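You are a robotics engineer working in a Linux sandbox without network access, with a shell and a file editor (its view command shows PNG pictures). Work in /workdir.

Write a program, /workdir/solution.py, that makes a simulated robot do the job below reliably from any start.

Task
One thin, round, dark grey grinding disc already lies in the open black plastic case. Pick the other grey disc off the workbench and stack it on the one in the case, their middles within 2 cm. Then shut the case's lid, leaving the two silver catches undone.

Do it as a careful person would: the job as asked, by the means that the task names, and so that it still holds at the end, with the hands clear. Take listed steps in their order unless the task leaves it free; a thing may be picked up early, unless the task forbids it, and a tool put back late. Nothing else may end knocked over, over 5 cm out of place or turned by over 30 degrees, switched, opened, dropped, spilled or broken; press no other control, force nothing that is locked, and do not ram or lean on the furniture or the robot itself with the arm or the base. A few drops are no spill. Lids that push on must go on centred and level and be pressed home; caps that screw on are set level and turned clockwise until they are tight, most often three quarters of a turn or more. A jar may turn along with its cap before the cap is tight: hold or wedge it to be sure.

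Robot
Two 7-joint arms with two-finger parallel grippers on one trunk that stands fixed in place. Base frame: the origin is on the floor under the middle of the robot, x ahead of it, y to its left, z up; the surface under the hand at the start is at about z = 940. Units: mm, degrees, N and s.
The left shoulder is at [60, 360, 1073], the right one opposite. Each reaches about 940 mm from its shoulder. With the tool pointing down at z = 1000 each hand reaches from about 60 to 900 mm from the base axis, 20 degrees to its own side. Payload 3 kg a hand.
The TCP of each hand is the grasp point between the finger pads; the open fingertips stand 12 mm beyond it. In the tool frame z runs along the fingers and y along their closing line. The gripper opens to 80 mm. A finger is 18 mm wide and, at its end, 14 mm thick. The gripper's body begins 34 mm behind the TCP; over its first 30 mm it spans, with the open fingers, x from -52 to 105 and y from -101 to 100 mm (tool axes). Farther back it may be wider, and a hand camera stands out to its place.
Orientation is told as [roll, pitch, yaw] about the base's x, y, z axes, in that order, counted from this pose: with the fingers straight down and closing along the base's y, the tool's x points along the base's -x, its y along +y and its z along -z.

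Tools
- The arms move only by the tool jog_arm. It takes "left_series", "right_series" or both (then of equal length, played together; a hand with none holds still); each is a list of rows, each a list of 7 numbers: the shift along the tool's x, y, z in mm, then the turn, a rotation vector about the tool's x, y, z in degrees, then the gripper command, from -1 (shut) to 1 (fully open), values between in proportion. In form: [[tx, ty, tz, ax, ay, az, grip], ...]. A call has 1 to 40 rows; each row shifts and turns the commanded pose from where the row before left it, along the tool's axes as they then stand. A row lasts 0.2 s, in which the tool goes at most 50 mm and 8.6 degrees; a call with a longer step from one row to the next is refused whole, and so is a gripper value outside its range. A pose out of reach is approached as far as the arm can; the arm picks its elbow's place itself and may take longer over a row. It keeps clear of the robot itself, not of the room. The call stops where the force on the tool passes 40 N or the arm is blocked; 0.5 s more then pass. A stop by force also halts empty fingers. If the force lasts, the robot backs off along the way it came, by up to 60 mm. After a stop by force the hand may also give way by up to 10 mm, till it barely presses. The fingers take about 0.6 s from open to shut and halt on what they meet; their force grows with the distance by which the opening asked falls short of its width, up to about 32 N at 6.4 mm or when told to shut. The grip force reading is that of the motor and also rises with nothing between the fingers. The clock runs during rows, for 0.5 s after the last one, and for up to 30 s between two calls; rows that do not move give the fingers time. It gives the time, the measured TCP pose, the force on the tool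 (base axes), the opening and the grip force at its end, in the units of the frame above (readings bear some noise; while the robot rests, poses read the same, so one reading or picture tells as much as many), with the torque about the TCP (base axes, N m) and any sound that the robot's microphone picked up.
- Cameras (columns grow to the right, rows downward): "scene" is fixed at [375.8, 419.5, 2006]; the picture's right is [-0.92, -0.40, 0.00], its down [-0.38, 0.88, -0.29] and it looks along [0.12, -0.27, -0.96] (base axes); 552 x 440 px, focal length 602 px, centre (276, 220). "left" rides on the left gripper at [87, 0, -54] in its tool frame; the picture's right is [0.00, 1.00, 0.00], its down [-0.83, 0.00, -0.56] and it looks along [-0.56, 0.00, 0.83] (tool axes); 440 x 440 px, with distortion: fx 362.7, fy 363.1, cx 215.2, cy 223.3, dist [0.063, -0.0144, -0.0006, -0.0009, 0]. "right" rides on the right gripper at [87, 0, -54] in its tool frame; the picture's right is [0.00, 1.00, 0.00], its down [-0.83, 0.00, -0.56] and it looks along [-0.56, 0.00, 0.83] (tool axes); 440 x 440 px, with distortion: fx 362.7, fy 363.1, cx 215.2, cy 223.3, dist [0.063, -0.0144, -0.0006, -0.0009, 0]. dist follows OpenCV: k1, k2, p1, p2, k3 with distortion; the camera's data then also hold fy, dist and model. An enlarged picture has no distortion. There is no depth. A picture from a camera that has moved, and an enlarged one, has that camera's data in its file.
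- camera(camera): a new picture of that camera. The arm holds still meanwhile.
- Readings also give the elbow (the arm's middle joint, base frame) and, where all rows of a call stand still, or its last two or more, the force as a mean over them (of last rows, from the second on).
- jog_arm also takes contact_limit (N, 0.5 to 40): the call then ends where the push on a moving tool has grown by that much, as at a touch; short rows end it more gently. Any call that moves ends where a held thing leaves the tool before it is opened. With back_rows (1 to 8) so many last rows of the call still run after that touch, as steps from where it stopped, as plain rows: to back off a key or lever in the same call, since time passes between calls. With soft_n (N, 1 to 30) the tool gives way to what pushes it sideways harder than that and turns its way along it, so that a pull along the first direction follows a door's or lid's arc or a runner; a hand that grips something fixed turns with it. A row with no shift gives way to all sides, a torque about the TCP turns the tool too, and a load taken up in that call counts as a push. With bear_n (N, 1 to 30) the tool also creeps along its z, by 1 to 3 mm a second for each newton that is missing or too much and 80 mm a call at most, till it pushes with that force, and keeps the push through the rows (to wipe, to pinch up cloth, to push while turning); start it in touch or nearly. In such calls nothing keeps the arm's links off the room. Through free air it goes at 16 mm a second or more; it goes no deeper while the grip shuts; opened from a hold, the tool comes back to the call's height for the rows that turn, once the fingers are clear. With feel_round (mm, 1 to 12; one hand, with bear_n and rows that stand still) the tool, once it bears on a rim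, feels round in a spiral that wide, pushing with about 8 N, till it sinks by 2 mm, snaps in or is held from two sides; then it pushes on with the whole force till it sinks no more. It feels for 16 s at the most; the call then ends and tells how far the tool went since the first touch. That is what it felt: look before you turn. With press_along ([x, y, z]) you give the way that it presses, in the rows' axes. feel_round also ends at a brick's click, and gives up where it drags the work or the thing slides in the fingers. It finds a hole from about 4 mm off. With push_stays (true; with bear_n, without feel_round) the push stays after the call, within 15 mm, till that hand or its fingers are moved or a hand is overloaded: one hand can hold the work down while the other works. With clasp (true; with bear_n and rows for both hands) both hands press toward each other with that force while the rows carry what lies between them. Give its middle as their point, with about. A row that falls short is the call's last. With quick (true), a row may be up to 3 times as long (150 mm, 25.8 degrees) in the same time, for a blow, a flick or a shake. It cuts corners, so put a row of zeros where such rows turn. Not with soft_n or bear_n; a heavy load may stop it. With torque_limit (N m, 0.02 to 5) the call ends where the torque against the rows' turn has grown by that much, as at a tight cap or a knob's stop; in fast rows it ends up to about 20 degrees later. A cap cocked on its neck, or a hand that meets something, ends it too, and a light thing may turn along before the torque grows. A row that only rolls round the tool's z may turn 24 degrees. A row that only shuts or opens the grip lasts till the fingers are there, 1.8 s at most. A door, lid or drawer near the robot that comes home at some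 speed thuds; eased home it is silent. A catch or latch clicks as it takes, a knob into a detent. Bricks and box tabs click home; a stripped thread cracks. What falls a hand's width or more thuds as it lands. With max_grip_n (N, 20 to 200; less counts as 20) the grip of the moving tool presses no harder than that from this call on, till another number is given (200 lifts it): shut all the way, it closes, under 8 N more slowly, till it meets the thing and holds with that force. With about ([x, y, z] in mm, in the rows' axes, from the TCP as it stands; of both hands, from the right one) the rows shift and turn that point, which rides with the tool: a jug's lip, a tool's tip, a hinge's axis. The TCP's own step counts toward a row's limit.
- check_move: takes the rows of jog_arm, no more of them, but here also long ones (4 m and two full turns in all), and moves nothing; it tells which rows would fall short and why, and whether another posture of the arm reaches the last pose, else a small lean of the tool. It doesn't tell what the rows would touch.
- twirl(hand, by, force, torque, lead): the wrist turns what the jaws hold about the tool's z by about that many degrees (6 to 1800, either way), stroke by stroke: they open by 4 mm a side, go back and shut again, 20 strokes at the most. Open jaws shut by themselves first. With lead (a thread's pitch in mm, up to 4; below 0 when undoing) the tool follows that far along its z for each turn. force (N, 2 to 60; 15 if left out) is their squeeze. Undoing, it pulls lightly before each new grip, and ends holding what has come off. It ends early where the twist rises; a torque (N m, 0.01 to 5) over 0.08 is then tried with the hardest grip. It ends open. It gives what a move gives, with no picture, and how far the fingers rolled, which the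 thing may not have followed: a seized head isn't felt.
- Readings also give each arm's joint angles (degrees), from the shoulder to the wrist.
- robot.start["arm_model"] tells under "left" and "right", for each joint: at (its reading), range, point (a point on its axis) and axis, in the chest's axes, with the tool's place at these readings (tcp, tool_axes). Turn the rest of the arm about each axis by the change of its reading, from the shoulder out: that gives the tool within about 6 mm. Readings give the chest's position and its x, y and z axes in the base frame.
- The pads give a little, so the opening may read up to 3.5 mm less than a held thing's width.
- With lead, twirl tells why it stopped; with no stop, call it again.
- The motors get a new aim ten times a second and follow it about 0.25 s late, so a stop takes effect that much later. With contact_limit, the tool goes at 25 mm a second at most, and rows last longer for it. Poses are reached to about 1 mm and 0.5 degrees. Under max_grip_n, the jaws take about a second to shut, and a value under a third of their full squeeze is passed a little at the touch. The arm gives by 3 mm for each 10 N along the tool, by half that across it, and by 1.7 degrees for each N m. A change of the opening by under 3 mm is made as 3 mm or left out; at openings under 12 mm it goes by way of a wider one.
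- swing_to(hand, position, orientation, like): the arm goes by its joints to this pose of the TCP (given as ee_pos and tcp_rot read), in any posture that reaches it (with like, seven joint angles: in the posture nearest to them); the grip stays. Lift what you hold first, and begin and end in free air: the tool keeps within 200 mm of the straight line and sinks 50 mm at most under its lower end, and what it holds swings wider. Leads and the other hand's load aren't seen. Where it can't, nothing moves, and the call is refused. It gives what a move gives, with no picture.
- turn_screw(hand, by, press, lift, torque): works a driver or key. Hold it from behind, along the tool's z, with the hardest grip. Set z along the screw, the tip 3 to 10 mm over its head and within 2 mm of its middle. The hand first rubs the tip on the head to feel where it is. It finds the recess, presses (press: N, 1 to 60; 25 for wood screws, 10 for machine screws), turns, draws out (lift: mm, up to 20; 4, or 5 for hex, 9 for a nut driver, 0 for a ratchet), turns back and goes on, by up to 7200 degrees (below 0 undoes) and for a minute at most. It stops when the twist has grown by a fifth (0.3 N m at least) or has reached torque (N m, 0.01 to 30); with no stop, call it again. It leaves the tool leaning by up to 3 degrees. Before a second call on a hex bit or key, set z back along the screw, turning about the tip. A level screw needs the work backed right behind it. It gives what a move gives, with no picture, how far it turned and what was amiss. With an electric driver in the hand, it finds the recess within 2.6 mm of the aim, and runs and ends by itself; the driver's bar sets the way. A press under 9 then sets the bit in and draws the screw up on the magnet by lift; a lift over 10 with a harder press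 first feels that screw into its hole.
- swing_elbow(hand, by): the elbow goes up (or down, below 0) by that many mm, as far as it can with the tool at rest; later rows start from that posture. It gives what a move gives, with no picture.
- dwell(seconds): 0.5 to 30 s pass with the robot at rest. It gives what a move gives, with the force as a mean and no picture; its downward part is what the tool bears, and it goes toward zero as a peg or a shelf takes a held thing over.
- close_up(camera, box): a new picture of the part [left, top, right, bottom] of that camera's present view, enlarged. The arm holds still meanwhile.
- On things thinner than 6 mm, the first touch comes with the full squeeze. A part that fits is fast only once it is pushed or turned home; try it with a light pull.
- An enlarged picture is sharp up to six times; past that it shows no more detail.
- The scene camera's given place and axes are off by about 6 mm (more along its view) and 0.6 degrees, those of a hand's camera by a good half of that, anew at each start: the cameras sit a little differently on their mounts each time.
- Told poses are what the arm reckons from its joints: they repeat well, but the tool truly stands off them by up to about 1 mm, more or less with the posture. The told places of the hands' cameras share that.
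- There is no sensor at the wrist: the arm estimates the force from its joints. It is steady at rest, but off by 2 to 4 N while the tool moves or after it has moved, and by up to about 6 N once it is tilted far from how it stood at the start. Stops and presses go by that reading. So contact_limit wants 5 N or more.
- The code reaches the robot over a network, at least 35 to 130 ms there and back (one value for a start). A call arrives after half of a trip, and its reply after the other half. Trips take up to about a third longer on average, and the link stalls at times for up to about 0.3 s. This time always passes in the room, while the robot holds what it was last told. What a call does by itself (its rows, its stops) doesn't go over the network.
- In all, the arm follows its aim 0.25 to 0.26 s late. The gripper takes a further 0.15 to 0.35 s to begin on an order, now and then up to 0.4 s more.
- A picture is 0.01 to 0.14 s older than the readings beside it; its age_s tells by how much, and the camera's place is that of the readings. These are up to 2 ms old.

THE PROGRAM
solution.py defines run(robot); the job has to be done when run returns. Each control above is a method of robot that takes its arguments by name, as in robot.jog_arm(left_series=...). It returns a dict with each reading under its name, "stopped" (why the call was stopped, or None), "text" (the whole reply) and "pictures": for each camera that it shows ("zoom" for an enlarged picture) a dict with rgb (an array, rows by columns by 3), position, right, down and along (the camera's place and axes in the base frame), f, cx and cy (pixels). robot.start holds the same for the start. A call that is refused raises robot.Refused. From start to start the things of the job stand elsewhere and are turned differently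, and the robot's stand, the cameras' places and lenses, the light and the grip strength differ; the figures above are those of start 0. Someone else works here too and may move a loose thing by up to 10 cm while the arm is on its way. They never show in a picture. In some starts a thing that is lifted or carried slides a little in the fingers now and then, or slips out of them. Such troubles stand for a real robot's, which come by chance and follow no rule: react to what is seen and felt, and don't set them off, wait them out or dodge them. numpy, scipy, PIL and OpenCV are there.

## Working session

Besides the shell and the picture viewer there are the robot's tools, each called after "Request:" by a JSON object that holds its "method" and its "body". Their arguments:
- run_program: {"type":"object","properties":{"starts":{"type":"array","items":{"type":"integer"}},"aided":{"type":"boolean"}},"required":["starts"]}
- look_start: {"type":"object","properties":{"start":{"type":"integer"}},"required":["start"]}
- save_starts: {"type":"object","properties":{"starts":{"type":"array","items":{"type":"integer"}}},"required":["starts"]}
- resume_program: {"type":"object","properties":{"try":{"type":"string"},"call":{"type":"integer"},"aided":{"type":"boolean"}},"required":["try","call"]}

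Start 0 reads:
clock: 0.0
left_ee_pos: [343.8, 342.6, 1270.0]
left_tcp_rot: [0.0, 0.0, 0.1]
left_ft_force: [0.0, 0.0, 0.0]
left_wrist_torque: [0.0, 0.0, 0.0]
left_gripper_width: 79.9
left_gripper_force: 0.1
left_joint angles: [5.7, -47.0, -1.3, 130.1, -0.9, 96.9, 4.8]
left_elbow: [-114.0, 379.1, 1348.9]
right_ee_pos: [484.0, -35.4, 1327.9]
right_tcp_rot: [0.0, 0.0, 0.0]
right_ft_force: [0.0, 0.0, 0.0]
right_wrist_torque: [0.0, 0.0, 0.0]
right_gripper_width: 79.9
right_gripper_force: 0.0
right_joint angles: [32.1, -0.3, 5.3, 80.6, 0.0, 99.6, 37.4]
right_elbow: [124.1, -310.9, 1388.9]
chest position: [-0.1, -0.1, 1073.2]
chest axes: [[1.0, 0.0, 0.0], [0.0, 1.0, 0.0], [0.0, 0.0, 1.0]]
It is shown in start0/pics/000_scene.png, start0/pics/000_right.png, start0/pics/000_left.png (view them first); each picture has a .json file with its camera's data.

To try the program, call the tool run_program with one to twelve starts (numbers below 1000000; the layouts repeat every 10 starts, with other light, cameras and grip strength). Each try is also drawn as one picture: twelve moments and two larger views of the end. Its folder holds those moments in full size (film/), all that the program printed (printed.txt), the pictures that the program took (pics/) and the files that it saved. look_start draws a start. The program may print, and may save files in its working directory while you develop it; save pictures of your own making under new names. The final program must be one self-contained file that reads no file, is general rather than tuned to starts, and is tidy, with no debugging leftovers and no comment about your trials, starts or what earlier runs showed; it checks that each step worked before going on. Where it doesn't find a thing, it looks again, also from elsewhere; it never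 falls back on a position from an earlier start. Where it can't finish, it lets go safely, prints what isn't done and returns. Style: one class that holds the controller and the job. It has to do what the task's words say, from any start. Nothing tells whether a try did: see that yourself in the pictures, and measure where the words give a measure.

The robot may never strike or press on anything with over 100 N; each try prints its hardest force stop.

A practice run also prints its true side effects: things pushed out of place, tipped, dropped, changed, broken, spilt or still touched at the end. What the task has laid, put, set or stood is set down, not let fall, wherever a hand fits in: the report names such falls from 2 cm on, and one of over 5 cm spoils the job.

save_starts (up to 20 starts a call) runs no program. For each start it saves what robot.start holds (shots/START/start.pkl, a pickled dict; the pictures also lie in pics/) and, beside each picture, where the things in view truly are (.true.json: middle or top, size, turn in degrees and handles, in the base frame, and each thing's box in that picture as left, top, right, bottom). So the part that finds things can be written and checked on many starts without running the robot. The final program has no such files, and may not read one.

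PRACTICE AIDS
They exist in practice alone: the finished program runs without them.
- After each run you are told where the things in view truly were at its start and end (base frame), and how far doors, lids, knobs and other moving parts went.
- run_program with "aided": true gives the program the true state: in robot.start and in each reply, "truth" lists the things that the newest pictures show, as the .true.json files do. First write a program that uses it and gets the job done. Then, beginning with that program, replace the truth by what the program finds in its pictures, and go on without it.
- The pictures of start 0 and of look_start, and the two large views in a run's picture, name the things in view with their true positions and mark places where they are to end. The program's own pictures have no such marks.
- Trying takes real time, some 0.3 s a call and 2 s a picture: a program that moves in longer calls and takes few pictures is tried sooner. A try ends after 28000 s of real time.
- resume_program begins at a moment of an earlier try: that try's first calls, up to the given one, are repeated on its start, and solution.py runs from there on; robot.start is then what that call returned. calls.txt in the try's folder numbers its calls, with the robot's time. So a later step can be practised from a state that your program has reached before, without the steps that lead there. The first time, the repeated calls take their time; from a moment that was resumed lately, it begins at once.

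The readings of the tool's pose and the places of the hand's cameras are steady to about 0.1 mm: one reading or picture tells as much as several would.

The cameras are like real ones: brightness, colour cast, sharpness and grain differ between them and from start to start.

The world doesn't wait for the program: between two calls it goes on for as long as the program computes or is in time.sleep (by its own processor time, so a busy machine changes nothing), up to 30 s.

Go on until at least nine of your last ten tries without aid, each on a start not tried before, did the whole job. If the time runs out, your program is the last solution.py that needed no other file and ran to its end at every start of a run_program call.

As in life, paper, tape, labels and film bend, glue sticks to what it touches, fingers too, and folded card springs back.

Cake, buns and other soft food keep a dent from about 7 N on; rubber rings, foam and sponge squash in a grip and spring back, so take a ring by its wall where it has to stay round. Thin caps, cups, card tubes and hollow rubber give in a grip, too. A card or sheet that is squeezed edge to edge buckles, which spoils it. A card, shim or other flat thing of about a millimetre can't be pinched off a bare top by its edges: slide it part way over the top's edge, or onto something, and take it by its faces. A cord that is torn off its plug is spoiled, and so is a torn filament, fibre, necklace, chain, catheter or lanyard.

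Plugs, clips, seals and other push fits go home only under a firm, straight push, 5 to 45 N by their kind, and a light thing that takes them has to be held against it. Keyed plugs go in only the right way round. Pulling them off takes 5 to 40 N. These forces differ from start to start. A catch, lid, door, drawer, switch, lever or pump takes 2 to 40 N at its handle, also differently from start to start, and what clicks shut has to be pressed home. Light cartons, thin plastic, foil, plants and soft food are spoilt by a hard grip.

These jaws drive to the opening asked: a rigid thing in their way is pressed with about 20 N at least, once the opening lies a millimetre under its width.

```bash
cd /workdir; ls -laR . | head -50; cat start0/pics/*.json; nproc; python3 -V
```

```text
.:
total 16
drwxr-xr-x  4 agent agent 4096 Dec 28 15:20 .
drwxr-xr-x 22 root  root  4096 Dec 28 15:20 ..
drwxr-xr-x  2 agent agent 4096 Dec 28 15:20 pics
drwxr-xr-x  3 agent agent 4096 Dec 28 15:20 start0

./pics:
total 8
drwxr-xr-x 2 agent agent 4096 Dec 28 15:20 .
drwxr-xr-x 4 agent agent 4096 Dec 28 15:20 ..

./start0:
total 12
drwxr-xr-x 3 agent agent 4096 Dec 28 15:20 .
drwxr-xr-x 4 agent agent 4096 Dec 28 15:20 ..
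drwxr-xr-x 2 agent agent 4096 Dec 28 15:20 pics

./start0/pics:
total 864
drwxr-xr-x 2 agent agent   4096 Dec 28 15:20 .
drwxr-xr-x 3 agent agent   4096 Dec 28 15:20 ..
-rw-r--r-- 1 agent agent    272 Jan  1  1970 000_left.json
-rw-r--r-- 1 agent agent 229900 Jan  1  1970 000_left.png
-rw-r--r-- 1 agent agent    272 Jan  1  1970 000_right.json
-rw-r--r-- 1 agent agent 244058 Jan  1  1970 000_right.png
-rw-r--r-- 1 agent agent    197 Jan  1  1970 000_scene.json
-rw-r--r-- 1 agent agent 383998 Jan  1  1970 000_scene.png
{"position": [255.6, 342.7, 1322.4], "right": [-0.0007, 1.0, 0.0002], "down": [0.8274, 0.0004, 0.5615], "along": [0.5615, 0.0006, -0.8274], "f": 362.7, "cx": 215.2, "cy": 223.3, "fy": 363.1, "dist": [0.063, -0.0144, -0.0006, -0.0009, 0], "model": "radial", "age_s": 0.122}{"position": [398.0, -35.8, 1381.5], "right": [0.0005, 1.0, 0.0005], "down": [0.8273, -0.0007, 0.5618], "along": [0.5618, 0.0001, -0.8273], "f": 362.7, "cx": 215.2, "cy": 223.3, "fy": 363.1, "dist": [0.063, -0.0144, -0.0006, -0.0009, 0], "model": "radial", "age_s": 0.114}{"position": [375.8, 419.5, 2006.0], "right": [-0.9173, -0.3983, 0.0], "down": [-0.3813, 0.8781, -0.2892], "along": [0.1152, -0.2652, -0.9573], "f": 602.0, "cx": 276.0, "cy": 220.0, "age_s": 0.132}2
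Python 3.13.15
```

View /workdir/start0/pics/000_scene.png

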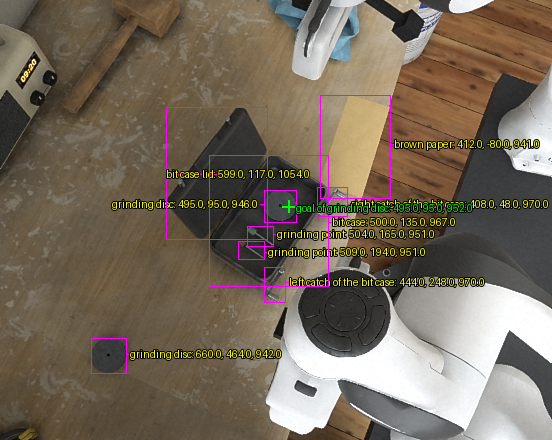

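View /workdir/start0/pics/000_right.png

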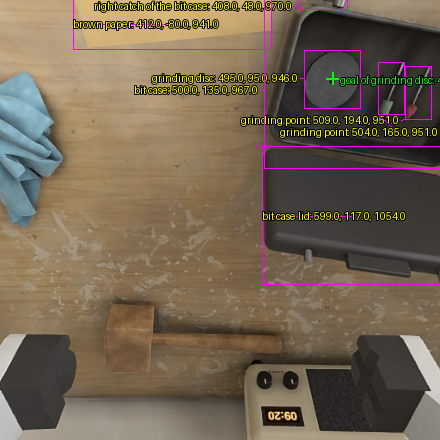

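View /workdir/start0/pics/000_left.png

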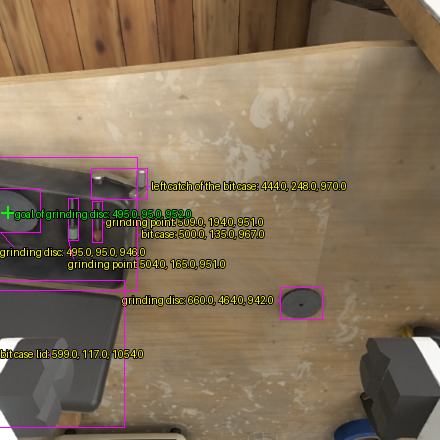

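Request:
{"method": "save_starts", "body": {"starts": [0,1,2,3,4,5,6,7,8,9,10,11,12,13,14,15,16,17,18,19]}}

```text
shots/0: start.pkl, pics/000_scene.true.json, pics/000_right.true.json, pics/000_left.true.json
shots/1: start.pkl, pics/000_scene.true.json, pics/000_right.true.json, pics/000_left.true.json
shots/2: start.pkl, pics/000_scene.true.json, pics/000_right.true.json, pics/000_left.true.json
shots/3: start.pkl, pics/000_scene.true.json, pics/000_right.true.json, pics/000_left.true.json
shots/4: start.pkl, pics/000_scene.true.json, pics/000_right.true.json, pics/000_left.true.json
shots/5: start.pkl, pics/000_scene.true.json, pics/000_right.true.json, pics/000_left.true.json
shots/6: start.pkl, pics/000_scene.true.json, pics/000_right.true.json, pics/000_left.true.json
shots/7: start.pkl, pics/000_scene.true.json, pics/000_right.true.json, pics/000_left.true.json
shots/8: start.pkl, pics/000_scene.true.json, pics/000_right.true.json, pics/000_left.true.json
shots/9: start.pkl, pics/000_scene.true.json, pics/000_right.true.json, pics/000_left.true.json
shots/10: start.pkl, pics/000_scene.true.json, pics/000_right.true.json, pics/000_left.true.json
shots/11: start.pkl, pics/000_scene.true.json, pics/000_right.true.json, pics/000_left.true.json
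shots/12: start.pkl, pics/000_scene.true.json, pics/000_right.true.json, pics/000_left.true.json
shots/13: start.pkl, pics/000_scene.true.json, pics/000_right.true.json, pics/000_left.true.json
shots/14: start.pkl, pics/000_scene.true.json, pics/000_right.true.json, pics/000_left.true.json
shots/15: start.pkl, pics/000_scene.true.json, pics/000_right.true.json, pics/000_left.true.json
shots/16: start.pkl, pics/000_scene.true.json, pics/000_right.true.json, pics/000_left.true.json
shots/17: start.pkl, pics/000_scene.true.json, pics/000_right.true.json, pics/000_left.true.json
shots/18: start.pkl, pics/000_scene.true.json, pics/000_right.true.json, pics/000_left.true.json
shots/19: start.pkl, pics/000_scene.true.json, pics/000_right.true.json, pics/000_left.true.json
```

```bash
cd /workdir; ls shots/0 shots/0/pics; cat shots/0/pics/000_scene.true.json; python3 -c "
import pickle
d=pickle.load(open('shots/0/start.pkl','rb'))
for k,v in d.items():
    if k=='pictures':
        for c,p in v.items(): print(c,{a:(b if a!='rgb' else b.shape) for a,b in p.items()})
    else: print(k,':',v)
"; pip list 2>/dev/null
```

```text
shots/0:
pics
start.pkl

shots/0/pics:
000_left.json
000_left.png
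000_left.true.json
000_right.json
000_right.png
000_right.true.json
000_scene.json
000_scene.png
000_scene.true.json
{"time_s": 0.0, "things": [{"name": "grinding disc", "centre": [660.0, 464.0, 942.0], "size": [60.0, 60.0, 5.0], "yaw": 163.0, "tilt": 0, "foot_top_z": [940.0, 945.0], "box": [91, 338, 126, 373]}, {"name": "grinding disc", "centre": [495.0, 95.0, 946.0], "size": [60.0, 60.0, 5.0], "yaw": 180.0, "tilt": 0, "foot_top_z": [944.0, 949.0], "box": [264, 190, 296, 222]}, {"name": "bit case lid", "centre": [599.0, 117.0, 1054.0], "handles": [[619.0, 114.0, 1125.0]], "moves": "turns", "axis": [0.17, 0.98, 0.0], "pivot": [565.0, 124.0, 996.0], "now": 110.0, "shut_open": [0.0, 110.0], "box": [166, 107, 267, 239]}, {"name": "left catch of the bit case", "centre": [444.0, 248.0, 970.0], "handles": [[436.0, 261.0, 973.0]], "moves": "turns", "axis": [-0.98, 0.17, 0.0], "pivot": [443.0, 211.0, 966.0], "now": 70.0, "shut_open": [0.0, 70.0], "box": [264, 267, 285, 302]}, {"name": "right catch of the bit case", "centre": [408.0, 48.0, 970.0], "handles": [[397.0, 39.0, 973.0]], "moves": "turns", "axis": [0.98, -0.17, 0.0], "pivot": [421.0, 83.0, 966.0], "now": 70.0, "shut_open": [0.0, 70.0], "box": [317, 187, 347, 216]}, {"name": "grinding point", "centre": [509.0, 194.0, 951.0], "size": [55.0, 10.0, 13.0], "yaw": -10.0, "tilt": 0, "foot_top_z": [944.0, 957.0], "box": [238, 241, 264, 259]}, {"name": "brown paper", "centre": [412.0, -80.0, 941.0], "corners": [[378.0, -183.0, 940.0], [463.0, -176.0, 940.0], [446.0, 23.0, 940.0], [361.0, 16.0, 940.0]], "top_z": 941.0, "own_corners": [[446.0, 23.0, 940.0], [361.0, 16.0, 940.0], [378.0, -183.0, 940.0], [463.0, -176.0, 940.0]], "lies_open": 1.0, "box": [320, 95, 390, 198]}, {"name": "grinding point", "centre": [504.0, 165.0, 951.0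], "size": [55.0, 10.0, 13.0], "yaw": -10.0, "tilt": 0, "foot_top_z": [944.0, 957.0], "box": [247, 226, 273, 246]}, {"name": "bit case", "centre": [500.0, 135.0, 967.0], "size": [210.0, 130.0, 55.0], "yaw": -100.0, "tilt": 0, "foot_top_z": [940.0, 995.0], "box": [209, 155, 328, 286]}]}stopped : None
text : clock: 0.0
left_ee_pos: [343.8, 342.6, 1270.0]
left_tcp_rot: [0.0, 0.0, 0.1]
left_ft_force: [0.0, 0.0, 0.0]
left_wrist_torque: [0.0, 0.0, 0.0]
left_gripper_width: 79.9
left_gripper_force: 0.1
left_joint angles: [5.7, -47.0, -1.3, 130.1, -0.9, 96.9, 4.8]
left_elbow: [-114.0, 379.1, 1348.9]
right_ee_pos: [484.0, -35.4, 1327.9]
right_tcp_rot: [0.0, 0.0, 0.0]
right_ft_force: [0.0, 0.0, 0.0]
right_wrist_torque: [0.0, 0.0, 0.0]
right_gripper_width: 79.9
right_gripper_force: 0.0
right_joint angles: [32.1, -0.3, 5.3, 80.6, 0.0, 99.6, 37.4]
right_elbow: [124.1, -310.9, 1388.9]
chest position: [-0.1, -0.1, 1073.2]
chest axes: [[1.0, 0.0, 0.0], [0.0, 1.0, 0.0], [0.0, 0.0, 1.0]]
clock : 0.0
left_ee_pos : [343.8, 342.6, 1270.0]
left_tcp_rot : [0.0, 0.0, 0.1]
left_ft_force : [0.0, 0.0, 0.0]
left_wrist_torque : [0.0, 0.0, 0.0]
left_gripper_width : 79.9
left_gripper_force : 0.1
left_joint angles : [5.7, -47.0, -1.3, 130.1, -0.9, 96.9, 4.8]
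left_elbow : [-114.0, 379.1, 1348.9]
right_ee_pos : [484.0, -35.4, 1327.9]
right_tcp_rot : [0.0, 0.0, 0.0]
right_ft_force : [0.0, 0.0, 0.0]
right_wrist_torque : [0.0, 0.0, 0.0]
right_gripper_width : 79.9
right_gripper_force : 0.0
right_joint angles : [32.1, -0.3, 5.3, 80.6, 0.0, 99.6, 37.4]
right_elbow : [124.1, -310.9, 1388.9]
chest position : [-0.1, -0.1, 1073.2]
chest axes : [[1.0, 0.0, 0.0], [0.0, 1.0, 0.0], [0.0, 0.0, 1.0]]
scene {'position': array([ 375.8,  419.5, 2006. ]), 'right': array([-0.9173, -0.3983,  0.    ]), 'down': array([-0.3813,  0.8781, -0.2892]), 'along': array([ 0.1152, -0.2652, -0.9573]), 'f': 602.0, 'cx': 276.0, 'cy': 220.0, 'age_s': 0.132, 'rgb': (440, 552, 3)}
right {'position': array([ 398. ,  -35.8, 1381.5]), 'right': array([5.e-04, 1.e+00, 5.e-04]), 'down': array([ 8.273e-01, -7.000e-04,  5.618e-01]), 'along': array([ 5.618e-01,  1.000e-04, -8.273e-01]), 'f': 362.7, 'cx': 215.2, 'cy': 223.3, 'fy': 363.1, 'dist': array([ 0.063 , -0.0144, -0.0006, -0.0009,  0.    ]), 'model': 'radial', 'age_s': 0.114, 'rgb': (440, 440, 3)}
left {'position': array([ 255.6,  342.7, 1322.4]), 'right': array([-7.e-04,  1.e+00,  2.e-04]), 'down': array([8.274e-01, 4.000e-04, 5.615e-01]), 'along': array([ 5.615e-01,  6.000e-04, -8.274e-01]), 'f': 362.7, 'cx': 215.2, 'cy': 223.3, 'fy': 363.1, 'dist': array([ 0.063 , -0.0144, -0.0006, -0.0009,  0.    ]), 'model': 'radial', 'age_s': 0.122, 'rgb': (440, 440, 3)}
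arm_model : {'left': {'at': [5.68, -47.03, -1.27, 130.07, -0.9, 96.95, 4.78], 'range': [[-164.0, 164.0], [-99.0, 99.0], [-164.0, 164.0], [6.0, 174.0], [-164.0, 164.0], [-33.0, 179.0], [-209.0, 119.0]], 'point': [[60.0, 360.0, 0.0], [60.0, 360.0, 0.0], [-170.1, 382.9, 215.4], [-114.0, 379.1, 275.7], [256.1, 350.0, 404.1], [256.1, 350.0, 404.1], [343.8, 342.8, 297.1]], 'axis': [[0.0, 0.0, -1.0], [0.099, 0.9951, 0.0], [0.7281, -0.0724, -0.6816], [0.084, 0.9963, -0.0162], [-0.9893, 0.0814, -0.121], [0.0821, 0.9966, -0.0006], [0.0, 0.0006, 1.0]], 'slides': [False, False, False, False, False, False, False], 'tcp': [343.8, 342.7, 197.1], 'tool_axes': [[-1.0, -0.0012, 0.0], [-0.0012, 1.0, -0.0006], [0.0, -0.0006, -1.0]]}, 'right': {'at': [32.13, -0.25, 5.31, 80.62, 0.01, 99.63, 37.44], 'range': [[-164.0, 164.0], [-99.0, 99.0], [-164.0, 164.0], [6.0, 174.0], [-164.0, 164.0], [-33.0, 179.0], [-209.0, 119.0]], 'point': [[60.0, -360.0, 0.0], [60.0, -360.0, 0.0], [58.8, -360.7, 316.0], [124.3, -310.6, 316.4], [413.9, -88.8, 462.0], [413.9, -88.8, 462.0], [483.8, -35.3, 355.0]], 'axis': [[0.0, 0.0, 1.0], [-0.5318, 0.8469, 0.0], [-0.0037, -0.0024, 1.0], [-0.6079, 0.794, -0.0004], [0.7828, 0.5993, 0.1674], [-0.6079, 0.794, -0.0002], [0.0002, -0.0001, -1.0]], 'slides': [False, False, False, False, False, False, False], 'tcp': [483.9, -35.3, 255.0], 'tool_axes': [[-1.0, 0.0, -0.0002], [0.0, 1.0, -0.0001], [0.0002, -0.0001, -1.0]]}}
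```

```bash
cd /workdir; cat > summ.py <<'E'
import json,glob,pickle,numpy as np
from PIL import Image
for s in range(20):
    d=pickle.load(open(f'shots/{s}/start.pkl','rb'))
    th={}
    for c in ['scene','left','right']:
        for t in json.load(open(f'shots/{s}/pics/000_{c}.true.json'))['things']:
            th[(t['name'],tuple(t['centre']))]=(t,th.get((t['name'],tuple(t['centre'])),(0,''))[1]+c[0])
    print('==',s,d['left_ee_pos'],d['right_ee_pos'],d['left_tcp_rot'],d['right_tcp_rot'],d['chest position'],d['pictures']['scene']['position'],d['pictures']['scene']['f'],d['pictures']['scene']['rgb'].shape)
    for k in sorted(th):
        t,c=th[k]
        print('  ',c,{a:b for a,b in t.items() if a not in('box','own_corners','moves','corners','shut_open')})
E
python3 summ.py | cut -c1-250 | head -150
```

```text
== 0 [343.8, 342.6, 1270.0] [484.0, -35.4, 1327.9] [0.0, 0.0, 0.1] [0.0, 0.0, 0.0] [-0.1, -0.1, 1073.2] [ 375.8  419.5 2006. ] 602.0 (440, 552, 3)
   slr {'name': 'bit case', 'centre': [500.0, 135.0, 967.0], 'size': [210.0, 130.0, 55.0], 'yaw': -100.0, 'tilt': 0, 'foot_top_z': [940.0, 995.0]}
   slr {'name': 'bit case lid', 'centre': [599.0, 117.0, 1054.0], 'handles': [[619.0, 114.0, 1125.0]], 'axis': [0.17, 0.98, 0.0], 'pivot': [565.0, 124.0, 996.0], 'now': 110.0}
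   slr {'name': 'brown paper', 'centre': [412.0, -80.0, 941.0], 'top_z': 941.0, 'lies_open': 1.0}
   slr {'name': 'grinding disc', 'centre': [495.0, 95.0, 946.0], 'size': [60.0, 60.0, 5.0], 'yaw': 180.0, 'tilt': 0, 'foot_top_z': [944.0, 949.0]}
   slr {'name': 'grinding disc', 'centre': [660.0, 464.0, 942.0], 'size': [60.0, 60.0, 5.0], 'yaw': 163.0, 'tilt': 0, 'foot_top_z': [940.0, 945.0]}
   slr {'name': 'grinding point', 'centre': [504.0, 165.0, 951.0], 'size': [55.0, 10.0, 13.0], 'yaw': -10.0, 'tilt': 0, 'foot_top_z': [944.0, 957.0]}
   slr {'name': 'grinding point', 'centre': [509.0, 194.0, 951.0], 'size': [55.0, 10.0, 13.0], 'yaw': -10.0, 'tilt': 0, 'foot_top_z': [944.0, 957.0]}
   slr {'name': 'left catch of the bit case', 'centre': [444.0, 248.0, 970.0], 'handles': [[436.0, 261.0, 973.0]], 'axis': [-0.98, 0.17, 0.0], 'pivot': [443.0, 211.0, 966.0], 'now': 70.0}
   slr {'name': 'right catch of the bit case', 'centre': [408.0, 48.0, 970.0], 'handles': [[397.0, 39.0, 973.0]], 'axis': [0.98, -0.17, 0.0], 'pivot': [421.0, 83.0, 966.0], 'now': 70.0}
== 1 [528.2, 388.5, 1333.7] [485.2, -7.7, 1278.6] [0.0, 0.0, -0.1] [0.0, 0.0, -0.1] [-0.0, 0.1, 1072.9] [ 262.8   51.3 1946.6] 508.1 (440, 552, 3)
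   slr {'name': 'bit case', 'centre': [450.0, 135.0, 967.0], 'size': [210.0, 130.0, 55.0], 'yaw': -100.0, 'tilt': 0, 'foot_top_z': [940.0, 995.0]}
   slr {'name': 'bit case lid', 'centre': [549.0, 117.0, 1054.0], 'handles': [[569.0, 114.0, 1125.0]], 'axis': [0.17, 0.98, 0.0], 'pivot': [515.0, 123.0, 996.0], 'now': 110.0}
   slr {'name': 'brown paper', 'centre': [362.0, -80.0, 941.0], 'top_z': 941.0, 'lies_open': 1.0}
   slr {'name': 'grinding disc', 'centre': [445.0, 95.0, 946.0], 'size': [60.0, 60.0, 5.0], 'yaw': 180.0, 'tilt': 0, 'foot_top_z': [944.0, 949.0]}
   slr {'name': 'grinding disc', 'centre': [598.0, 312.0, 942.0], 'size': [60.0, 60.0, 5.0], 'yaw': 115.0, 'tilt': 0, 'foot_top_z': [940.0, 945.0]}
   slr {'name': 'grinding point', 'centre': [454.0, 165.0, 951.0], 'size': [55.0, 10.0, 13.0], 'yaw': -10.0, 'tilt': 0, 'foot_top_z': [944.0, 957.0]}
   slr {'name': 'grinding point', 'centre': [459.0, 194.0, 951.0], 'size': [55.0, 10.0, 13.0], 'yaw': -10.0, 'tilt': 0, 'foot_top_z': [944.0, 957.0]}
   slr {'name': 'left catch of the bit case', 'centre': [394.0, 248.0, 970.0], 'handles': [[386.0, 260.0, 973.0]], 'axis': [-0.98, 0.17, 0.0], 'pivot': [393.0, 211.0, 966.0], 'now': 70.0}
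   slr {'name': 'rag', 'centre': [521.0, -297.0, 954.0], 'top_z': 988.0, 'lies_open': 0.27}
   slr {'name': 'right catch of the bit case', 'centre': [358.0, 48.0, 970.0], 'handles': [[347.0, 39.0, 973.0]], 'axis': [0.98, -0.17, 0.0], 'pivot': [371.0, 83.0, 966.0], 'now': 70.0}
== 2 [340.8, 345.2, 1277.9] [484.8, -8.1, 1275.6] [0.0, -0.1, 0.0] [0.0, 0.0, 0.0] [0.0, -0.1, 1073.1] [ 358.7  420.1 2051.5] 532.7 (440, 552, 3)
   slr {'name': 'bit case', 'centre': [550.0, 185.0, 967.0], 'size': [210.0, 130.0, 55.0], 'yaw': -100.0, 'tilt': 0, 'foot_top_z': [940.0, 995.0]}
   slr {'name': 'bit case lid', 'centre': [649.0, 167.0, 1054.0], 'handles': [[669.0, 164.0, 1125.0]], 'axis': [0.17, 0.98, 0.0], 'pivot': [615.0, 174.0, 996.0], 'now': 110.0}
   slr {'name': 'brown paper', 'centre': [462.0, -30.0, 941.0], 'top_z': 941.0, 'lies_open': 1.0}
   slr {'name': 'grinding disc', 'centre': [545.0, 145.0, 946.0], 'size': [60.0, 60.0, 5.0], 'yaw': 180.0, 'tilt': 0, 'foot_top_z': [944.0, 949.0]}
   slr {'name': 'grinding disc', 'centre': [750.0, 594.0, 942.0], 'size': [60.0, 60.0, 5.0], 'yaw': -104.0, 'tilt': 0, 'foot_top_z': [940.0, 945.0]}
   slr {'name': 'grinding point', 'centre': [554.0, 215.0, 951.0], 'size': [55.0, 10.0, 13.0], 'yaw': -10.0, 'tilt': 0, 'foot_top_z': [944.0, 957.0]}
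   slr {'name': 'grinding point', 'centre': [559.0, 244.0, 951.0], 'size': [55.0, 10.0, 13.0], 'yaw': -10.0, 'tilt': 0, 'foot_top_z': [944.0, 957.0]}
   slr {'name': 'left catch of the bit case', 'centre': [494.0, 298.0, 970.0], 'handles': [[486.0, 311.0, 973.0]], 'axis': [-0.98, 0.17, 0.0], 'pivot': [493.0, 261.0, 966.0], 'now': 70.0}
   slr {'name': 'rag', 'centre': [621.0, -247.0, 954.0], 'top_z': 988.0, 'lies_open': 0.27}
   slr {'name': 'right catch of the bit case', 'centre': [458.0, 98.0, 970.0], 'handles': [[447.0, 89.0, 973.0]], 'axis': [0.98, -0.17, 0.0], 'pivot': [471.0, 133.0, 966.0], 'now': 70.0}
== 3 [454.6, 311.1, 1332.9] [409.3, -32.4, 1357.6] [0.0, -0.1, 0.1] [0.0, 0.1, -0.1] [0.0, -0.2, 1073.2] [ 470.6  -10.3 1950.9] 604.4 (440, 552, 3)
   slr {'name': 'bit case', 'centre': [500.0, 85.0, 967.0], 'size': [210.0, 130.0, 55.0], 'yaw': -100.0, 'tilt': 0, 'foot_top_z': [940.0, 995.0]}
   slr {'name': 'bit case lid', 'centre': [599.0, 67.0, 1054.0], 'handles': [[619.0, 64.0, 1125.0]], 'axis': [0.17, 0.98, 0.0], 'pivot': [565.0, 73.0, 996.0], 'now': 110.0}
   slr {'name': 'brown paper', 'centre': [412.0, -130.0, 941.0], 'top_z': 941.0, 'lies_open': 1.0}
   slr {'name': 'grinding disc', 'centre': [495.0, 45.0, 946.0], 'size': [60.0, 60.0, 5.0], 'yaw': 180.0, 'tilt': 0, 'foot_top_z': [944.0, 949.0]}
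   slr {'name': 'grinding disc', 'centre': [588.0, 352.0, 942.0], 'size': [60.0, 60.0, 5.0], 'yaw': -19.0, 'tilt': 0, 'foot_top_z': [940.0, 945.0]}
   slr {'name': 'grinding point', 'centre': [504.0, 115.0, 951.0], 'size': [55.0, 10.0, 13.0], 'yaw': -10.0, 'tilt': 0, 'foot_top_z': [944.0, 957.0]}
   slr {'name': 'grinding point', 'centre': [509.0, 144.0, 951.0], 'size': [55.0, 10.0, 13.0], 'yaw': -10.0, 'tilt': 0, 'foot_top_z': [944.0, 957.0]}
   slr {'name': 'left catch of the bit case', 'centre': [444.0, 198.0, 970.0], 'handles': [[436.0, 210.0, 973.0]], 'axis': [-0.98, 0.17, 0.0], 'pivot': [443.0, 161.0, 966.0], 'now': 70.0}
   slr {'name': 'right catch of the bit case', 'centre': [408.0, -2.0, 970.0], 'handles': [[397.0, -11.0, 973.0]], 'axis': [0.98, -0.17, 0.0], 'pivot': [421.0, 33.0, 966.0], 'now': 70.0}
== 4 [464.5, 445.7, 1283.4] [410.2, 10.1, 1347.5] [-0.1, 0.0, 0.1] [0.0, 0.0, 0.0] [0.1, -0.0, 1072.9] [ 306.3  250.3 1925.9] 604.4 (440, 552, 3)
   slr {'name': 'bit case', 'centre': [450.0, 135.0, 967.0], 'size': [210.0, 130.0, 55.0], 'yaw': -100.0, 'tilt': 0, 'foot_top_z': [940.0, 995.0]}
   slr {'name': 'bit case lid', 'centre': [549.0, 117.0, 1054.0], 'handles': [[569.0, 114.0, 1125.0]], 'axis': [0.17, 0.98, 0.0], 'pivot': [515.0, 123.0, 996.0], 'now': 110.0}
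   slr {'name': 'brown paper', 'centre': [362.0, -80.0, 941.0], 'top_z': 941.0, 'lies_open': 1.0}
   slr {'name': 'grinding disc', 'centre': [445.0, 95.0, 946.0], 'size': [60.0, 60.0, 5.0], 'yaw': 180.0, 'tilt': 0, 'foot_top_z': [944.0, 949.0]}
   slr {'name': 'grinding disc', 'centre': [521.0, 316.0, 942.0], 'size': [60.0, 60.0, 5.0], 'yaw': 79.0, 'tilt': 0, 'foot_top_z': [940.0, 945.0]}
   slr {'name': 'grinding point', 'centre': [454.0, 165.0, 951.0], 'size': [55.0, 10.0, 13.0], 'yaw': -10.0, 'tilt': 0, 'foot_top_z': [944.0, 957.0]}
   slr {'name': 'grinding point', 'centre': [459.0, 194.0, 951.0], 'size': [55.0, 10.0, 13.0], 'yaw': -10.0, 'tilt': 0, 'foot_top_z': [944.0, 957.0]}
   slr {'name': 'left catch of the bit case', 'centre': [394.0, 248.0, 970.0], 'handles': [[386.0, 260.0, 973.0]], 'axis': [-0.98, 0.17, 0.0], 'pivot': [393.0, 211.0, 966.0], 'now': 70.0}
   slr {'name': 'right catch of the bit case', 'centre': [358.0, 48.0, 970.0], 'handles': [[347.0, 39.0, 973.0]], 'axis': [0.98, -0.17, 0.0], 'pivot': [371.0, 83.0, 966.0], 'now': 70.0}
== 5 [505.9, 461.2, 1309.4] [484.8, -15.0, 1271.0] [0.0, 0.0, 0.0] [0.0, 0.0, 0.0] [0.1, 0.2, 1073.0] [  10.2   29.8 2288.3] 604.4 (440, 552, 3)
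   slr {'name': 'bit case', 'centre': [450.0, 185.0, 967.0], 'size': [210.0, 130.0, 55.0], 'yaw': -100.0, 'tilt': 0, 'foot_top_z': [940.0, 995.0]}
   slr {'name': 'bit case lid', 'centre': [549.0, 167.0, 1054.0], 'handles': [[569.0, 164.0, 1125.0]], 'axis': [0.17, 0.98, 0.0], 'pivot': [515.0, 174.0, 996.0], 'now': 110.0}
   slr {'name': 'brown paper', 'centre': [362.0, -30.0, 941.0], 'top_z': 941.0, 'lies_open': 1.0}
   slr {'name': 'grinding disc', 'centre': [445.0, 145.0, 946.0], 'size': [60.0, 60.0, 5.0], 'yaw': 180.0, 'tilt': 0, 'foot_top_z': [944.0, 949.0]}
   slr {'name': 'grinding disc', 'centre': [713.0, 404.0, 942.0], 'size': [60.0, 60.0, 5.0], 'yaw': 140.0, 'tilt': 0, 'foot_top_z': [940.0, 945.0]}
   slr {'name': 'grinding point', 'centre': [454.0, 215.0, 951.0], 'size': [55.0, 10.0, 13.0], 'yaw': -10.0, 'tilt': 0, 'foot_top_z': [944.0, 957.0]}
   slr {'name': 'grinding point', 'centre': [459.0, 244.0, 951.0], 'size': [55.0, 10.0, 13.0], 'yaw': -10.0, 'tilt': 0, 'foot_top_z': [944.0, 957.0]}
   slr {'name': 'left catch of the bit case', 'centre': [394.0, 298.0, 970.0], 'handles': [[386.0, 311.0, 973.0]], 'axis': [-0.98, 0.17, 0.0], 'pivot': [393.0, 261.0, 966.0], 'now': 70.0}
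   slr {'name': 'rag', 'centre': [521.0, -247.0, 954.0], 'top_z': 988.0, 'lies_open': 0.27}
   slr {'name': 'right catch of the bit case', 'centre': [358.0, 98.0, 970.0], 'handles': [[347.0, 89.0, 973.0]], 'axis': [0.98, -0.17, 0.0], 'pivot': [371.0, 133.0, 966.0], 'now': 70.0}
== 6 [494.1, 457.0, 1272.0] [409.3, -31.1, 1341.4] [0.0, 0.1, -0.1] [0.0, 0.0, 0.0] [-0.1, -0.2, 1073.0] [ 262.6  142.6 1965.2] 541.8 (440, 552, 3)
   slr {'name': 'bit case', 'centre': [500.0, 135.0, 967.0], 'size': [210.0, 130.0, 55.0], 'yaw': -100.0, 'tilt': 0, 'foot_top_z': [940.0, 995.0]}
   slr {'name': 'bit case lid', 'centre': [599.0, 117.0, 1054.0], 'handles': [[619.0, 114.0, 1125.0]], 'axis': [0.17, 0.98, 0.0], 'pivot': [565.0, 123.0, 996.0], 'now': 110.0}
   slr {'name': 'brown paper', 'centre': [412.0, -80.0, 941.0], 'top_z': 941.0, 'lies_open': 1.0}
   slr {'name': 'grinding disc', 'centre': [495.0, 95.0, 946.0], 'size': [60.0, 60.0, 5.0], 'yaw': 180.0, 'tilt': 0, 'foot_top_z': [944.0, 949.0]}
   slr {'name': 'grinding disc', 'centre': [528.0, 480.0, 942.0], 'size': [60.0, 60.0, 5.0], 'yaw': -103.0, 'tilt': 0, 'foot_top_z': [940.0, 945.0]}
   slr {'name': 'grinding point', 'centre': [504.0, 165.0, 951.0], 'size': [55.0, 10.0, 13.0], 'yaw': -10.0, 'tilt': 0, 'foot_top_z': [944.0, 957.0]}
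   slr {'name': 'grinding point', 'centre': [509.0, 194.0, 951.0], 'size': [55.0, 10.0, 13.0], 'yaw': -10.0, 'tilt': 0, 'foot_top_z': [944.0, 957.0]}
   slr {'name': 'left catch of the bit case', 'centre': [444.0, 248.0, 970.0], 'handles': [[436.0, 260.0, 973.0]], 'axis': [-0.98, 0.17, 0.0], 'pivot': [443.0, 211.0, 966.0], 'now': 70.0}
   slr {'name': 'right catch of the bit case', 'centre': [408.0, 48.0, 970.0], 'handles': [[397.0, 39.0, 973.0]], 'axis': [0.98, -0.17, 0.0], 'pivot': [421.0, 83.0, 966.0], 'now': 70.0}
== 7 [526.4, 366.1, 1343.6] [484.1, -28.2, 1271.2] [0.0, -0.1, 0.0] [0.1, -0.1, 0.1] [-0.0, -0.1, 1073.0] [ 501.3   78.  2015.4] 604.4 (440, 552, 3)
   slr {'name': 'bit case', 'centre': [550.0, 135.0, 967.0], 'size': [210.0, 130.0, 55.0], 'yaw': -100.0, 'tilt': 0, 'foot_top_z': [940.0, 995.0]}
   slr {'name': 'bit case lid', 'centre': [649.0, 117.0, 1054.0], 'handles': [[669.0, 114.0, 1125.0]], 'axis': [0.17, 0.98, 0.0], 'pivot': [615.0, 124.0, 996.0], 'now': 110.0}
   slr {'name': 'brown paper', 'centre': [462.0, -80.0, 941.0], 'top_z': 941.0, 'lies_open': 1.0}
   slr {'name': 'grinding disc', 'centre': [545.0, 95.0, 946.0], 'size': [60.0, 60.0, 5.0], 'yaw': 180.0, 'tilt': 0, 'foot_top_z': [944.0, 949.0]}
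   slr {'name': 'grinding disc', 'centre': [803.0, 317.0, 942.0], 'size': [60.0, 60.0, 5.0], 'yaw': 131.0, 'tilt': 0, 'foot_top_z': [940.0, 945.0]}
   slr {'name': 'grinding point', 'centre': [554.0, 165.0, 951.0], 'size': [55.0, 10.0, 13.0], 'yaw': -10.0, 'tilt': 0, 'foot_top_z': [944.0, 957.0]}
   slr {'name': 'grinding point', 'centre': [559.0, 194.0, 951.0], 'size': [55.0, 10.0, 13.0], 'yaw': -10.0, 'tilt': 0, 'foot_top_z': [944.0, 957.0]}
   slr {'name': 'left catch of the bit case', 'centre': [494.0, 248.0, 970.0], 'handles': [[486.0, 261.0, 973.0]], 'axis': [-0.98, 0.17, 0.0], 'pivot': [493.0, 211.0, 966.0], 'now': 70.0}
   slr {'name': 'rag', 'centre': [621.0, -297.0, 954.0], 'top_z': 988.0, 'lies_open': 0.27}
   slr {'name': 'right catch of the bit case', 'centre': [458.0, 48.0, 970.0], 'handles': [[447.0, 39.0, 973.0]], 'axis': [0.98, -0.17, 0.0], 'pivot': [471.0, 83.0, 966.0], 'now': 70.0}
== 8 [441.3, 435.7, 1272.6] [479.8, -69.3, 1326.3] [0.0, 0.0, 0.0] [0.1, 0.1, 0.0] [-0.1, -0.1, 1073.1] [ 427.8  362.6 2037.3] 604.4 (440, 552, 3)
   slr {'name': 'bit case', 'centre': [450.0, 135.0, 967.0], 'size': [210.0, 130.0, 55.0], 'yaw': -100.0, 'tilt': 0, 'foot_top_z': [940.0, 995.0]}
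   slr {'name': 'bit case lid', 'centre': [549.0, 117.0, 1054.0], 'handles': [[569.0, 114.0, 1125.0]], 'axis': [0.17, 0.98, 0.0], 'pivot': [515.0, 124.0, 996.0], 'now': 110.0}
   slr {'name': 'brown paper', 'centre': [362.0, -80.0, 941.0], 'top_z': 941.0, 'lies_open': 1.0}
   slr {'name': 'grinding disc', 'centre': [445.0, 95.0, 946.0], 'size': [60.0, 60.0, 5.0], 'yaw': 180.0, 'tilt': 0, 'foot_top_z': [944.0, 949.0]}
   slr {'name': 'grinding disc', 'centre': [705.0, 423.0, 942.0], 'size': [60.0, 60.0, 5.0], 'yaw': -4.0, 'tilt': 0, 'foot_top_z': [940.0, 945.0]}
   slr {'name': 'grinding point', 'centre': [454.0, 165.0, 951.0], 'size': [55.0, 10.0, 13.0], 'yaw': -10.0, 'tilt': 0, 'foot_top_z': [944.0, 957.0]}
   slr {'name': 'grinding point', 'centre': [459.0, 194.0, 951.0], 'size': [55.0, 10.0, 13.0], 'yaw': -10.0, 'tilt': 0, 'foot_top_z': [944.0, 957.0]}
   slr {'name': 'left catch of the bit case', 'centre': [394.0, 248.0, 970.0], 'handles': [[386.0, 261.0, 973.0]], 'axis': [-0.98, 0.17, 0.0], 'pivot': [393.0, 211.0, 966.0], 'now': 70.0}
   slr {'name': 'rag', 'centre': [521.0, -297.0, 954.0], 'top_z': 988.0, 'lies_open': 0.27}
   slr {'name': 'right catch of the bit case', 'centre': [358.0, 48.0, 970.0], 'handles': [[347.0, 39.0, 973.0]], 'axis': [0.98, -0.17, 0.0], 'pivot': [371.0, 83.0, 966.0], 'now': 70.0}
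== 9 [393.7, 477.0, 1276.2] [406.4, 60.1, 1301.7] [0.1, -0.1, -0.1] [0.0, -0.1, -0.1] [0.0, 0.0, 1073.0] [ 422.9  444.4 2020.7] 403.6 (440, 552, 3)
   slr {'name': 'bit case', 'centre': [450.0, 185.0, 967.0], 'size': [210.0, 130.0, 55.0], 'yaw': -100.0, 'tilt': 0, 'foot_top_z': [940.0, 995.0]}
   slr {'name': 'bit case lid', 'centre': [550.0, 167.0, 1054.0], 'handles': [[569.0, 164.0, 1125.0]], 'axis': [0.17, 0.98, 0.0], 'pivot': [515.0, 173.0, 996.0], 'now': 110.0}
   slr {'name': 'brown paper', 'centre': [362.0, -30.0, 941.0], 'top_z': 941.0, 'lies_open': 1.0}
   slr {'name': 'grinding disc', 'centre': [445.0, 145.0, 946.0], 'size': [60.0, 60.0, 5.0], 'yaw': 180.0, 'tilt': 0, 'foot_top_z': [944.0, 949.0]}
   slr {'name': 'grinding disc', 'centre': [489.0, 652.0, 942.0], 'size': [60.0, 60.0, 5.0], 'yaw': -89.0, 'tilt': 0, 'foot_top_z': [940.0, 945.0]}
   slr {'name': 'grinding point', 'centre': [454.0, 215.0, 951.0], 'size': [55.0, 10.0, 13.0], 'yaw': -10.0, 'tilt': 0, 'foot_top_z': [944.0, 957.0]}
   slr {'name': 'grinding point', 'centre': [459.0, 244.0, 951.0], 'size': [55.0, 10.0, 13.0], 'yaw': -10.0, 'tilt': 0, 'foot_top_z': [944.0, 957.0]}
   slr {'name': 'left catch of the bit case', 'centre': [394.0, 298.0, 970.0], 'handles': [[386.0, 310.0, 973.0]], 'axis': [-0.98, 0.17, 0.0], 'pivot': [393.0, 261.0, 966.0], 'now': 70.0}
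   slr {'name': 'right catch of the bit case', 'centre': [358.0, 98.0, 970.0], 'handles': [[347.0, 89.0, 973.0]], 'axis': [0.98, -0.17, 0.0], 'pivot': [371.0, 133.0, 966.0], 'now': 70.0}
== 10 [408.3, 382.0, 1285.5] [517.5, -72.3, 1281.3] [0.0, 0.0, -0.1] [0.0, 0.0, 0.0] [0.2, 0.1, 1072.9] [ 406.   366.8 2026.8] 604.4 (440, 552, 3)
   slr {'name': 'bit case', 'centre': [500.0, 135.0, 967.0], 'size': [210.0, 130.0, 55.0], 'yaw': -100.0, 'tilt': 0, 'foot_top_z': [940.0, 995.0]}
   slr {'name': 'bit case lid', 'centre': [599.0, 117.0, 1054.0], 'handles': [[619.0, 114.0, 1125.0]], 'axis': [0.17, 0.98, 0.0], 'pivot': [565.0, 124.0, 996.0], 'now': 110.0}
   slr {'name': 'brown paper', 'centre': [412.0, -80.0, 941.0], 'top_z': 941.0, 'lies_open': 1.0}
   slr {'name': 'grinding disc', 'centre': [495.0, 95.0, 946.0], 'size': [60.0, 60.0, 5.0], 'yaw': 180.0, 'tilt': 0, 'foot_top_z': [944.0, 949.0]}
   slr {'name': 'grinding disc', 'centre': [660.0, 464.0, 942.0], 'size': [60.0, 60.0, 5.0], 'yaw': 163.0, 'tilt': 0, 'foot_top_z': [940.0, 945.0]}
   slr {'name': 'grinding point', 'centre': [504.0, 165.0, 951.0], 'size': [55.0, 10.0, 13.0], 'yaw': -10.0, 'tilt': 0, 'foot_top_z': [944.0, 957.0]}
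   slr {'name': 'grinding point', 'centre': [509.0, 194.0, 951.0], 'size': [55.0, 10.0, 13.0], 'yaw': -10.0, 'tilt': 0, 'foot_top_z': [944.0, 957.0]}
   slr {'name': 'left catch of the bit case', 'centre': [444.0, 248.0, 970.0], 'handles': [[436.0, 261.0, 973.0]], 'axis': [-0.98, 0.17, 0.0], 'pivot': [443.0, 211.0, 966.0], 'now': 70.0}
   slr {'name': 'rag', 'centre': [571.0, -297.0, 954.0], 'top_z': 988.0, 'lies_open': 0.27}
   slr {'name': 'right catch of the bit case', 'centre': [408.0, 48.0, 970.0], 'handles': [[397.0, 39.0, 973.0]], 'axis': [0.98, -0.17, 0.0], 'pivot': [421.0, 83.0, 966.0], 'now': 70.0}
== 11 [456.3, 454.9, 1334.9] [410.7, 6.9, 1308.0] [0.0, 0.0, 0.0] [0.0, 0.1, 0.0] [0.1, 0.1, 1073.1] [ 483.5  284.5 1945.3] 567.2 (440, 552, 3)
   slr {'name': 'bit case', 'centre': [450.0, 135.0, 967.0], 'size': [210.0, 130.0, 55.0], 'yaw': -100.0, 'tilt': 0, 'foot_top_z': [940.0, 995.0]}
   slr {'name': 'bit case lid', 'centre': [549.0, 117.0, 1054.0], 'handles': [[569.0, 114.0, 1125.0]], 'axis': [0.17, 0.98, 0.0], 'pivot': [515.0, 124.0, 996.0], 'now': 110.0}
   slr {'name': 'brown paper', 'centre': [362.0, -80.0, 941.0], 'top_z': 941.0, 'lies_open': 1.0}
   slr {'name': 'grinding disc', 'centre': [445.0, 95.0, 946.0], 'size': [60.0, 60.0, 5.0], 'yaw': 180.0, 'tilt': 0, 'foot_top_z': [944.0, 949.0]}
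   slr {'name': 'grinding disc', 'centre': [598.0, 312.0, 942.0], 'size': [60.0, 60.0, 5.0], 'yaw': 115.0, 'tilt': 0, 'foot_top_z': [940.0, 945.0]}
   slr {'name': 'grinding point', 'centre': [454.0, 165.0, 951.0], 'size': [55.0, 10.0, 13.0], 'yaw': -10.0, 'tilt': 0, 'foot_top_z': [944.0, 957.0]}
   slr {'name': 'grinding point', 'centre': [459.0, 194.0, 951.0], 'size': [55.0, 10.0, 13.0], 'yaw': -10.0, 'tilt': 0, 'foot_top_z': [944.0, 957.0]}
   slr {'name': 'left catch of the bit case', 'centre': [394.0, 248.0, 970.0], 'handles': [[386.0, 261.0, 973.0]], 'axis': [-0.98, 0.17, 0.0], 'pivot': [393.0, 211.0, 966.0], 'now': 70.0}
   slr {'name': 'right catch of the bit case', 'centre': [358.0, 48.0, 970.0], 'handles': [[347.0, 39.0, 973.0]], 'axis': [0.98, -0.17, 0.0], 'pivot': [371.0, 83.0, 966.0], 'now': 70.0}
== 12 [418.3, 437.3, 1310.4] [546.7, -9.7, 1259.1] [0.0, 0.0, 0.0] [0.0, 0.0, -0.1] [0.0, -0.1, 1073.2] [ 307.6  550.4 2015. ] 525.8 (440, 552, 3)
   slr {'name': 'bit case', 'centre': [550.0, 185.0, 967.0], 'size': [210.0, 130.0, 55.0], 'yaw': -100.0, 'tilt': 0, 'foot_top_z': [940.0, 995.0]}
   slr {'name': 'bit case lid', 'centre': [649.0, 167.0, 1054.0], 'handles': [[669.0, 164.0, 1125.0]], 'axis': [0.17, 0.98, 0.0], 'pivot': [615.0, 174.0, 996.0], 'now': 110.0}
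   slr {'name': 'brown paper', 'centre': [462.0, -30.0, 941.0], 'top_z': 941.0, 'lies_open': 1.0}
   slr {'name': 'grinding disc', 'centre': [545.0, 145.0, 946.0], 'size': [60.0, 60.0, 5.0], 'yaw': 180.0, 'tilt': 0, 'foot_top_z': [944.0, 949.0]}
   slr {'name': 'grinding disc', 'centre': [750.0, 594.0, 942.0], 'size': [60.0, 60.0, 5.0], 'yaw': -104.0, 'tilt': 0, 'foot_top_z': [940.0, 945.0]}
   slr {'name': 'grinding point', 'centre': [554.0, 215.0, 951.0], 'size': [55.0, 10.0, 13.0], 'yaw': -10.0, 'tilt': 0, 'foot_top_z': [944.0, 957.0]}
   slr {'name': 'grinding point', 'centre': [559.0, 244.0, 951.0], 'size': [55.0, 10.0, 13.0], 'yaw': -10.0, 'tilt': 0, 'foot_top_z': [944.0, 957.0]}
   slr {'name': 'left catch of the bit case', 'centre': [494.0, 298.0, 970.0], 'handles': [[486.0, 311.0, 973.0]], 'axis': [-0.98, 0.17, 0.0], 'pivot': [493.0, 261.0, 966.0], 'now': 70.0}
   slr {'name': 'rag', 'centre': [621.0, -247.0, 954.0], 'top_z': 988.0, 'lies_open': 0.27}
== 13 [550.2, 395.9, 1292.6] [476.4, -93.0, 1338.9] [0.0, 0.0, -0.1] [0.0, 0.0, -0.1] [0.1, -0.2, 1073.0] [  68.1   80.7 2290.4] 604.4 (440, 552, 3)
   slr {'name': 'bit case', 'centre': [500.0, 85.0, 967.0], 'size': [210.0, 130.0, 55.0], 'yaw': -100.0, 'tilt': 0, 'foot_top_z': [940.0, 995.0]}
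   slr {'name': 'bit case lid', 'centre': [599.0, 67.0, 1054.0], 'handles': [[619.0, 64.0, 1125.0]], 'axis': [0.17, 0.98, 0.0], 'pivot': [565.0, 73.0, 996.0], 'now': 110.0}
   slr {'name': 'brown paper', 'centre': [412.0, -130.0, 941.0], 'top_z': 941.0, 'lies_open': 1.0}
   slr {'name': 'grinding disc', 'centre': [495.0, 45.0, 946.0], 'size': [60.0, 60.0, 5.0], 'yaw': 180.0, 'tilt': 0, 'foot_top_z': [944.0, 949.0]}
   slr {'name': 'grinding disc', 'centre': [588.0, 352.0, 942.0], 'size': [60.0, 60.0, 5.0], 'yaw': -19.0, 'tilt': 0, 'foot_top_z': [940.0, 945.0]}
   slr {'name': 'grinding point', 'centre': [504.0, 115.0, 951.0], 'size': [55.0, 10.0, 13.0], 'yaw': -10.0, 'tilt': 0, 'foot_top_z': [944.0, 957.0]}
   slr {'name': 'grinding point', 'centre': [509.0, 144.0, 951.0], 'size': [55.0, 10.0, 13.0], 'yaw': -10.0, 'tilt': 0, 'foot_top_z': [944.0, 957.0]}
   slr {'name': 'left catch of the bit case', 'centre': [444.0, 198.0, 970.0], 'handles': [[436.0, 210.0, 973.0]], 'axis': [-0.98, 0.17, 0.0], 'pivot': [443.0, 161.0, 966.0], 'now': 70.0}
   slr {'name': 'right catch of the bit case', 'centre': [408.0, -2.0, 970.0], 'handles': [[397.0, -11.0, 973.0]], 'axis': [0.98, -0.17, 0.0], 'pivot': [421.0, 33.0, 966.0], 'now': 70.0}
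== 14 [485.6, 406.1, 1311.9] [410.4, 2.3, 1310.2] [0.0, 0.0, 0.0] [0.0, 0.0, 0.0] [-0.2, 0.0, 1073.0] [ 272.9  150.8 2277. ] 604.4 (440, 552, 3)
   slr {'name': 'bit case', 'centre': [450.0, 135.0, 967.0], 'size': [210.0, 130.0, 55.0], 'yaw': -100.0, 'tilt': 0, 'foot_top_z': [940.0, 995.0]}
   slr {'name': 'bit case lid', 'centre': [549.0, 117.0, 1054.0], 'handles': [[569.0, 114.0, 1125.0]], 'axis': [0.17, 0.98, 0.0], 'pivot': [515.0, 124.0, 996.0], 'now': 110.0}
   slr {'name': 'brown paper', 'centre': [362.0, -80.0, 941.0], 'top_z': 941.0, 'lies_open': 1.0}
```

```bash
cd /workdir; cat > mont.py <<'E'
import pickle,numpy as np,sys
from PIL import Image
for name,ss in [('a',range(0,4)),('b',range(4,8)),('c',range(8,12))]:
    rows=[]
    for s in ss:
        d=pickle.load(open(f'shots/{s}/start.pkl','rb'))
        rows.append(np.hstack([d['pictures'][c]['rgb'] for c in ['scene','left','right']]))
    Image.fromarray(np.vstack(rows)).save(f'm_{name}.png')
E
python3 mont.py
```

```text
(no output)
```

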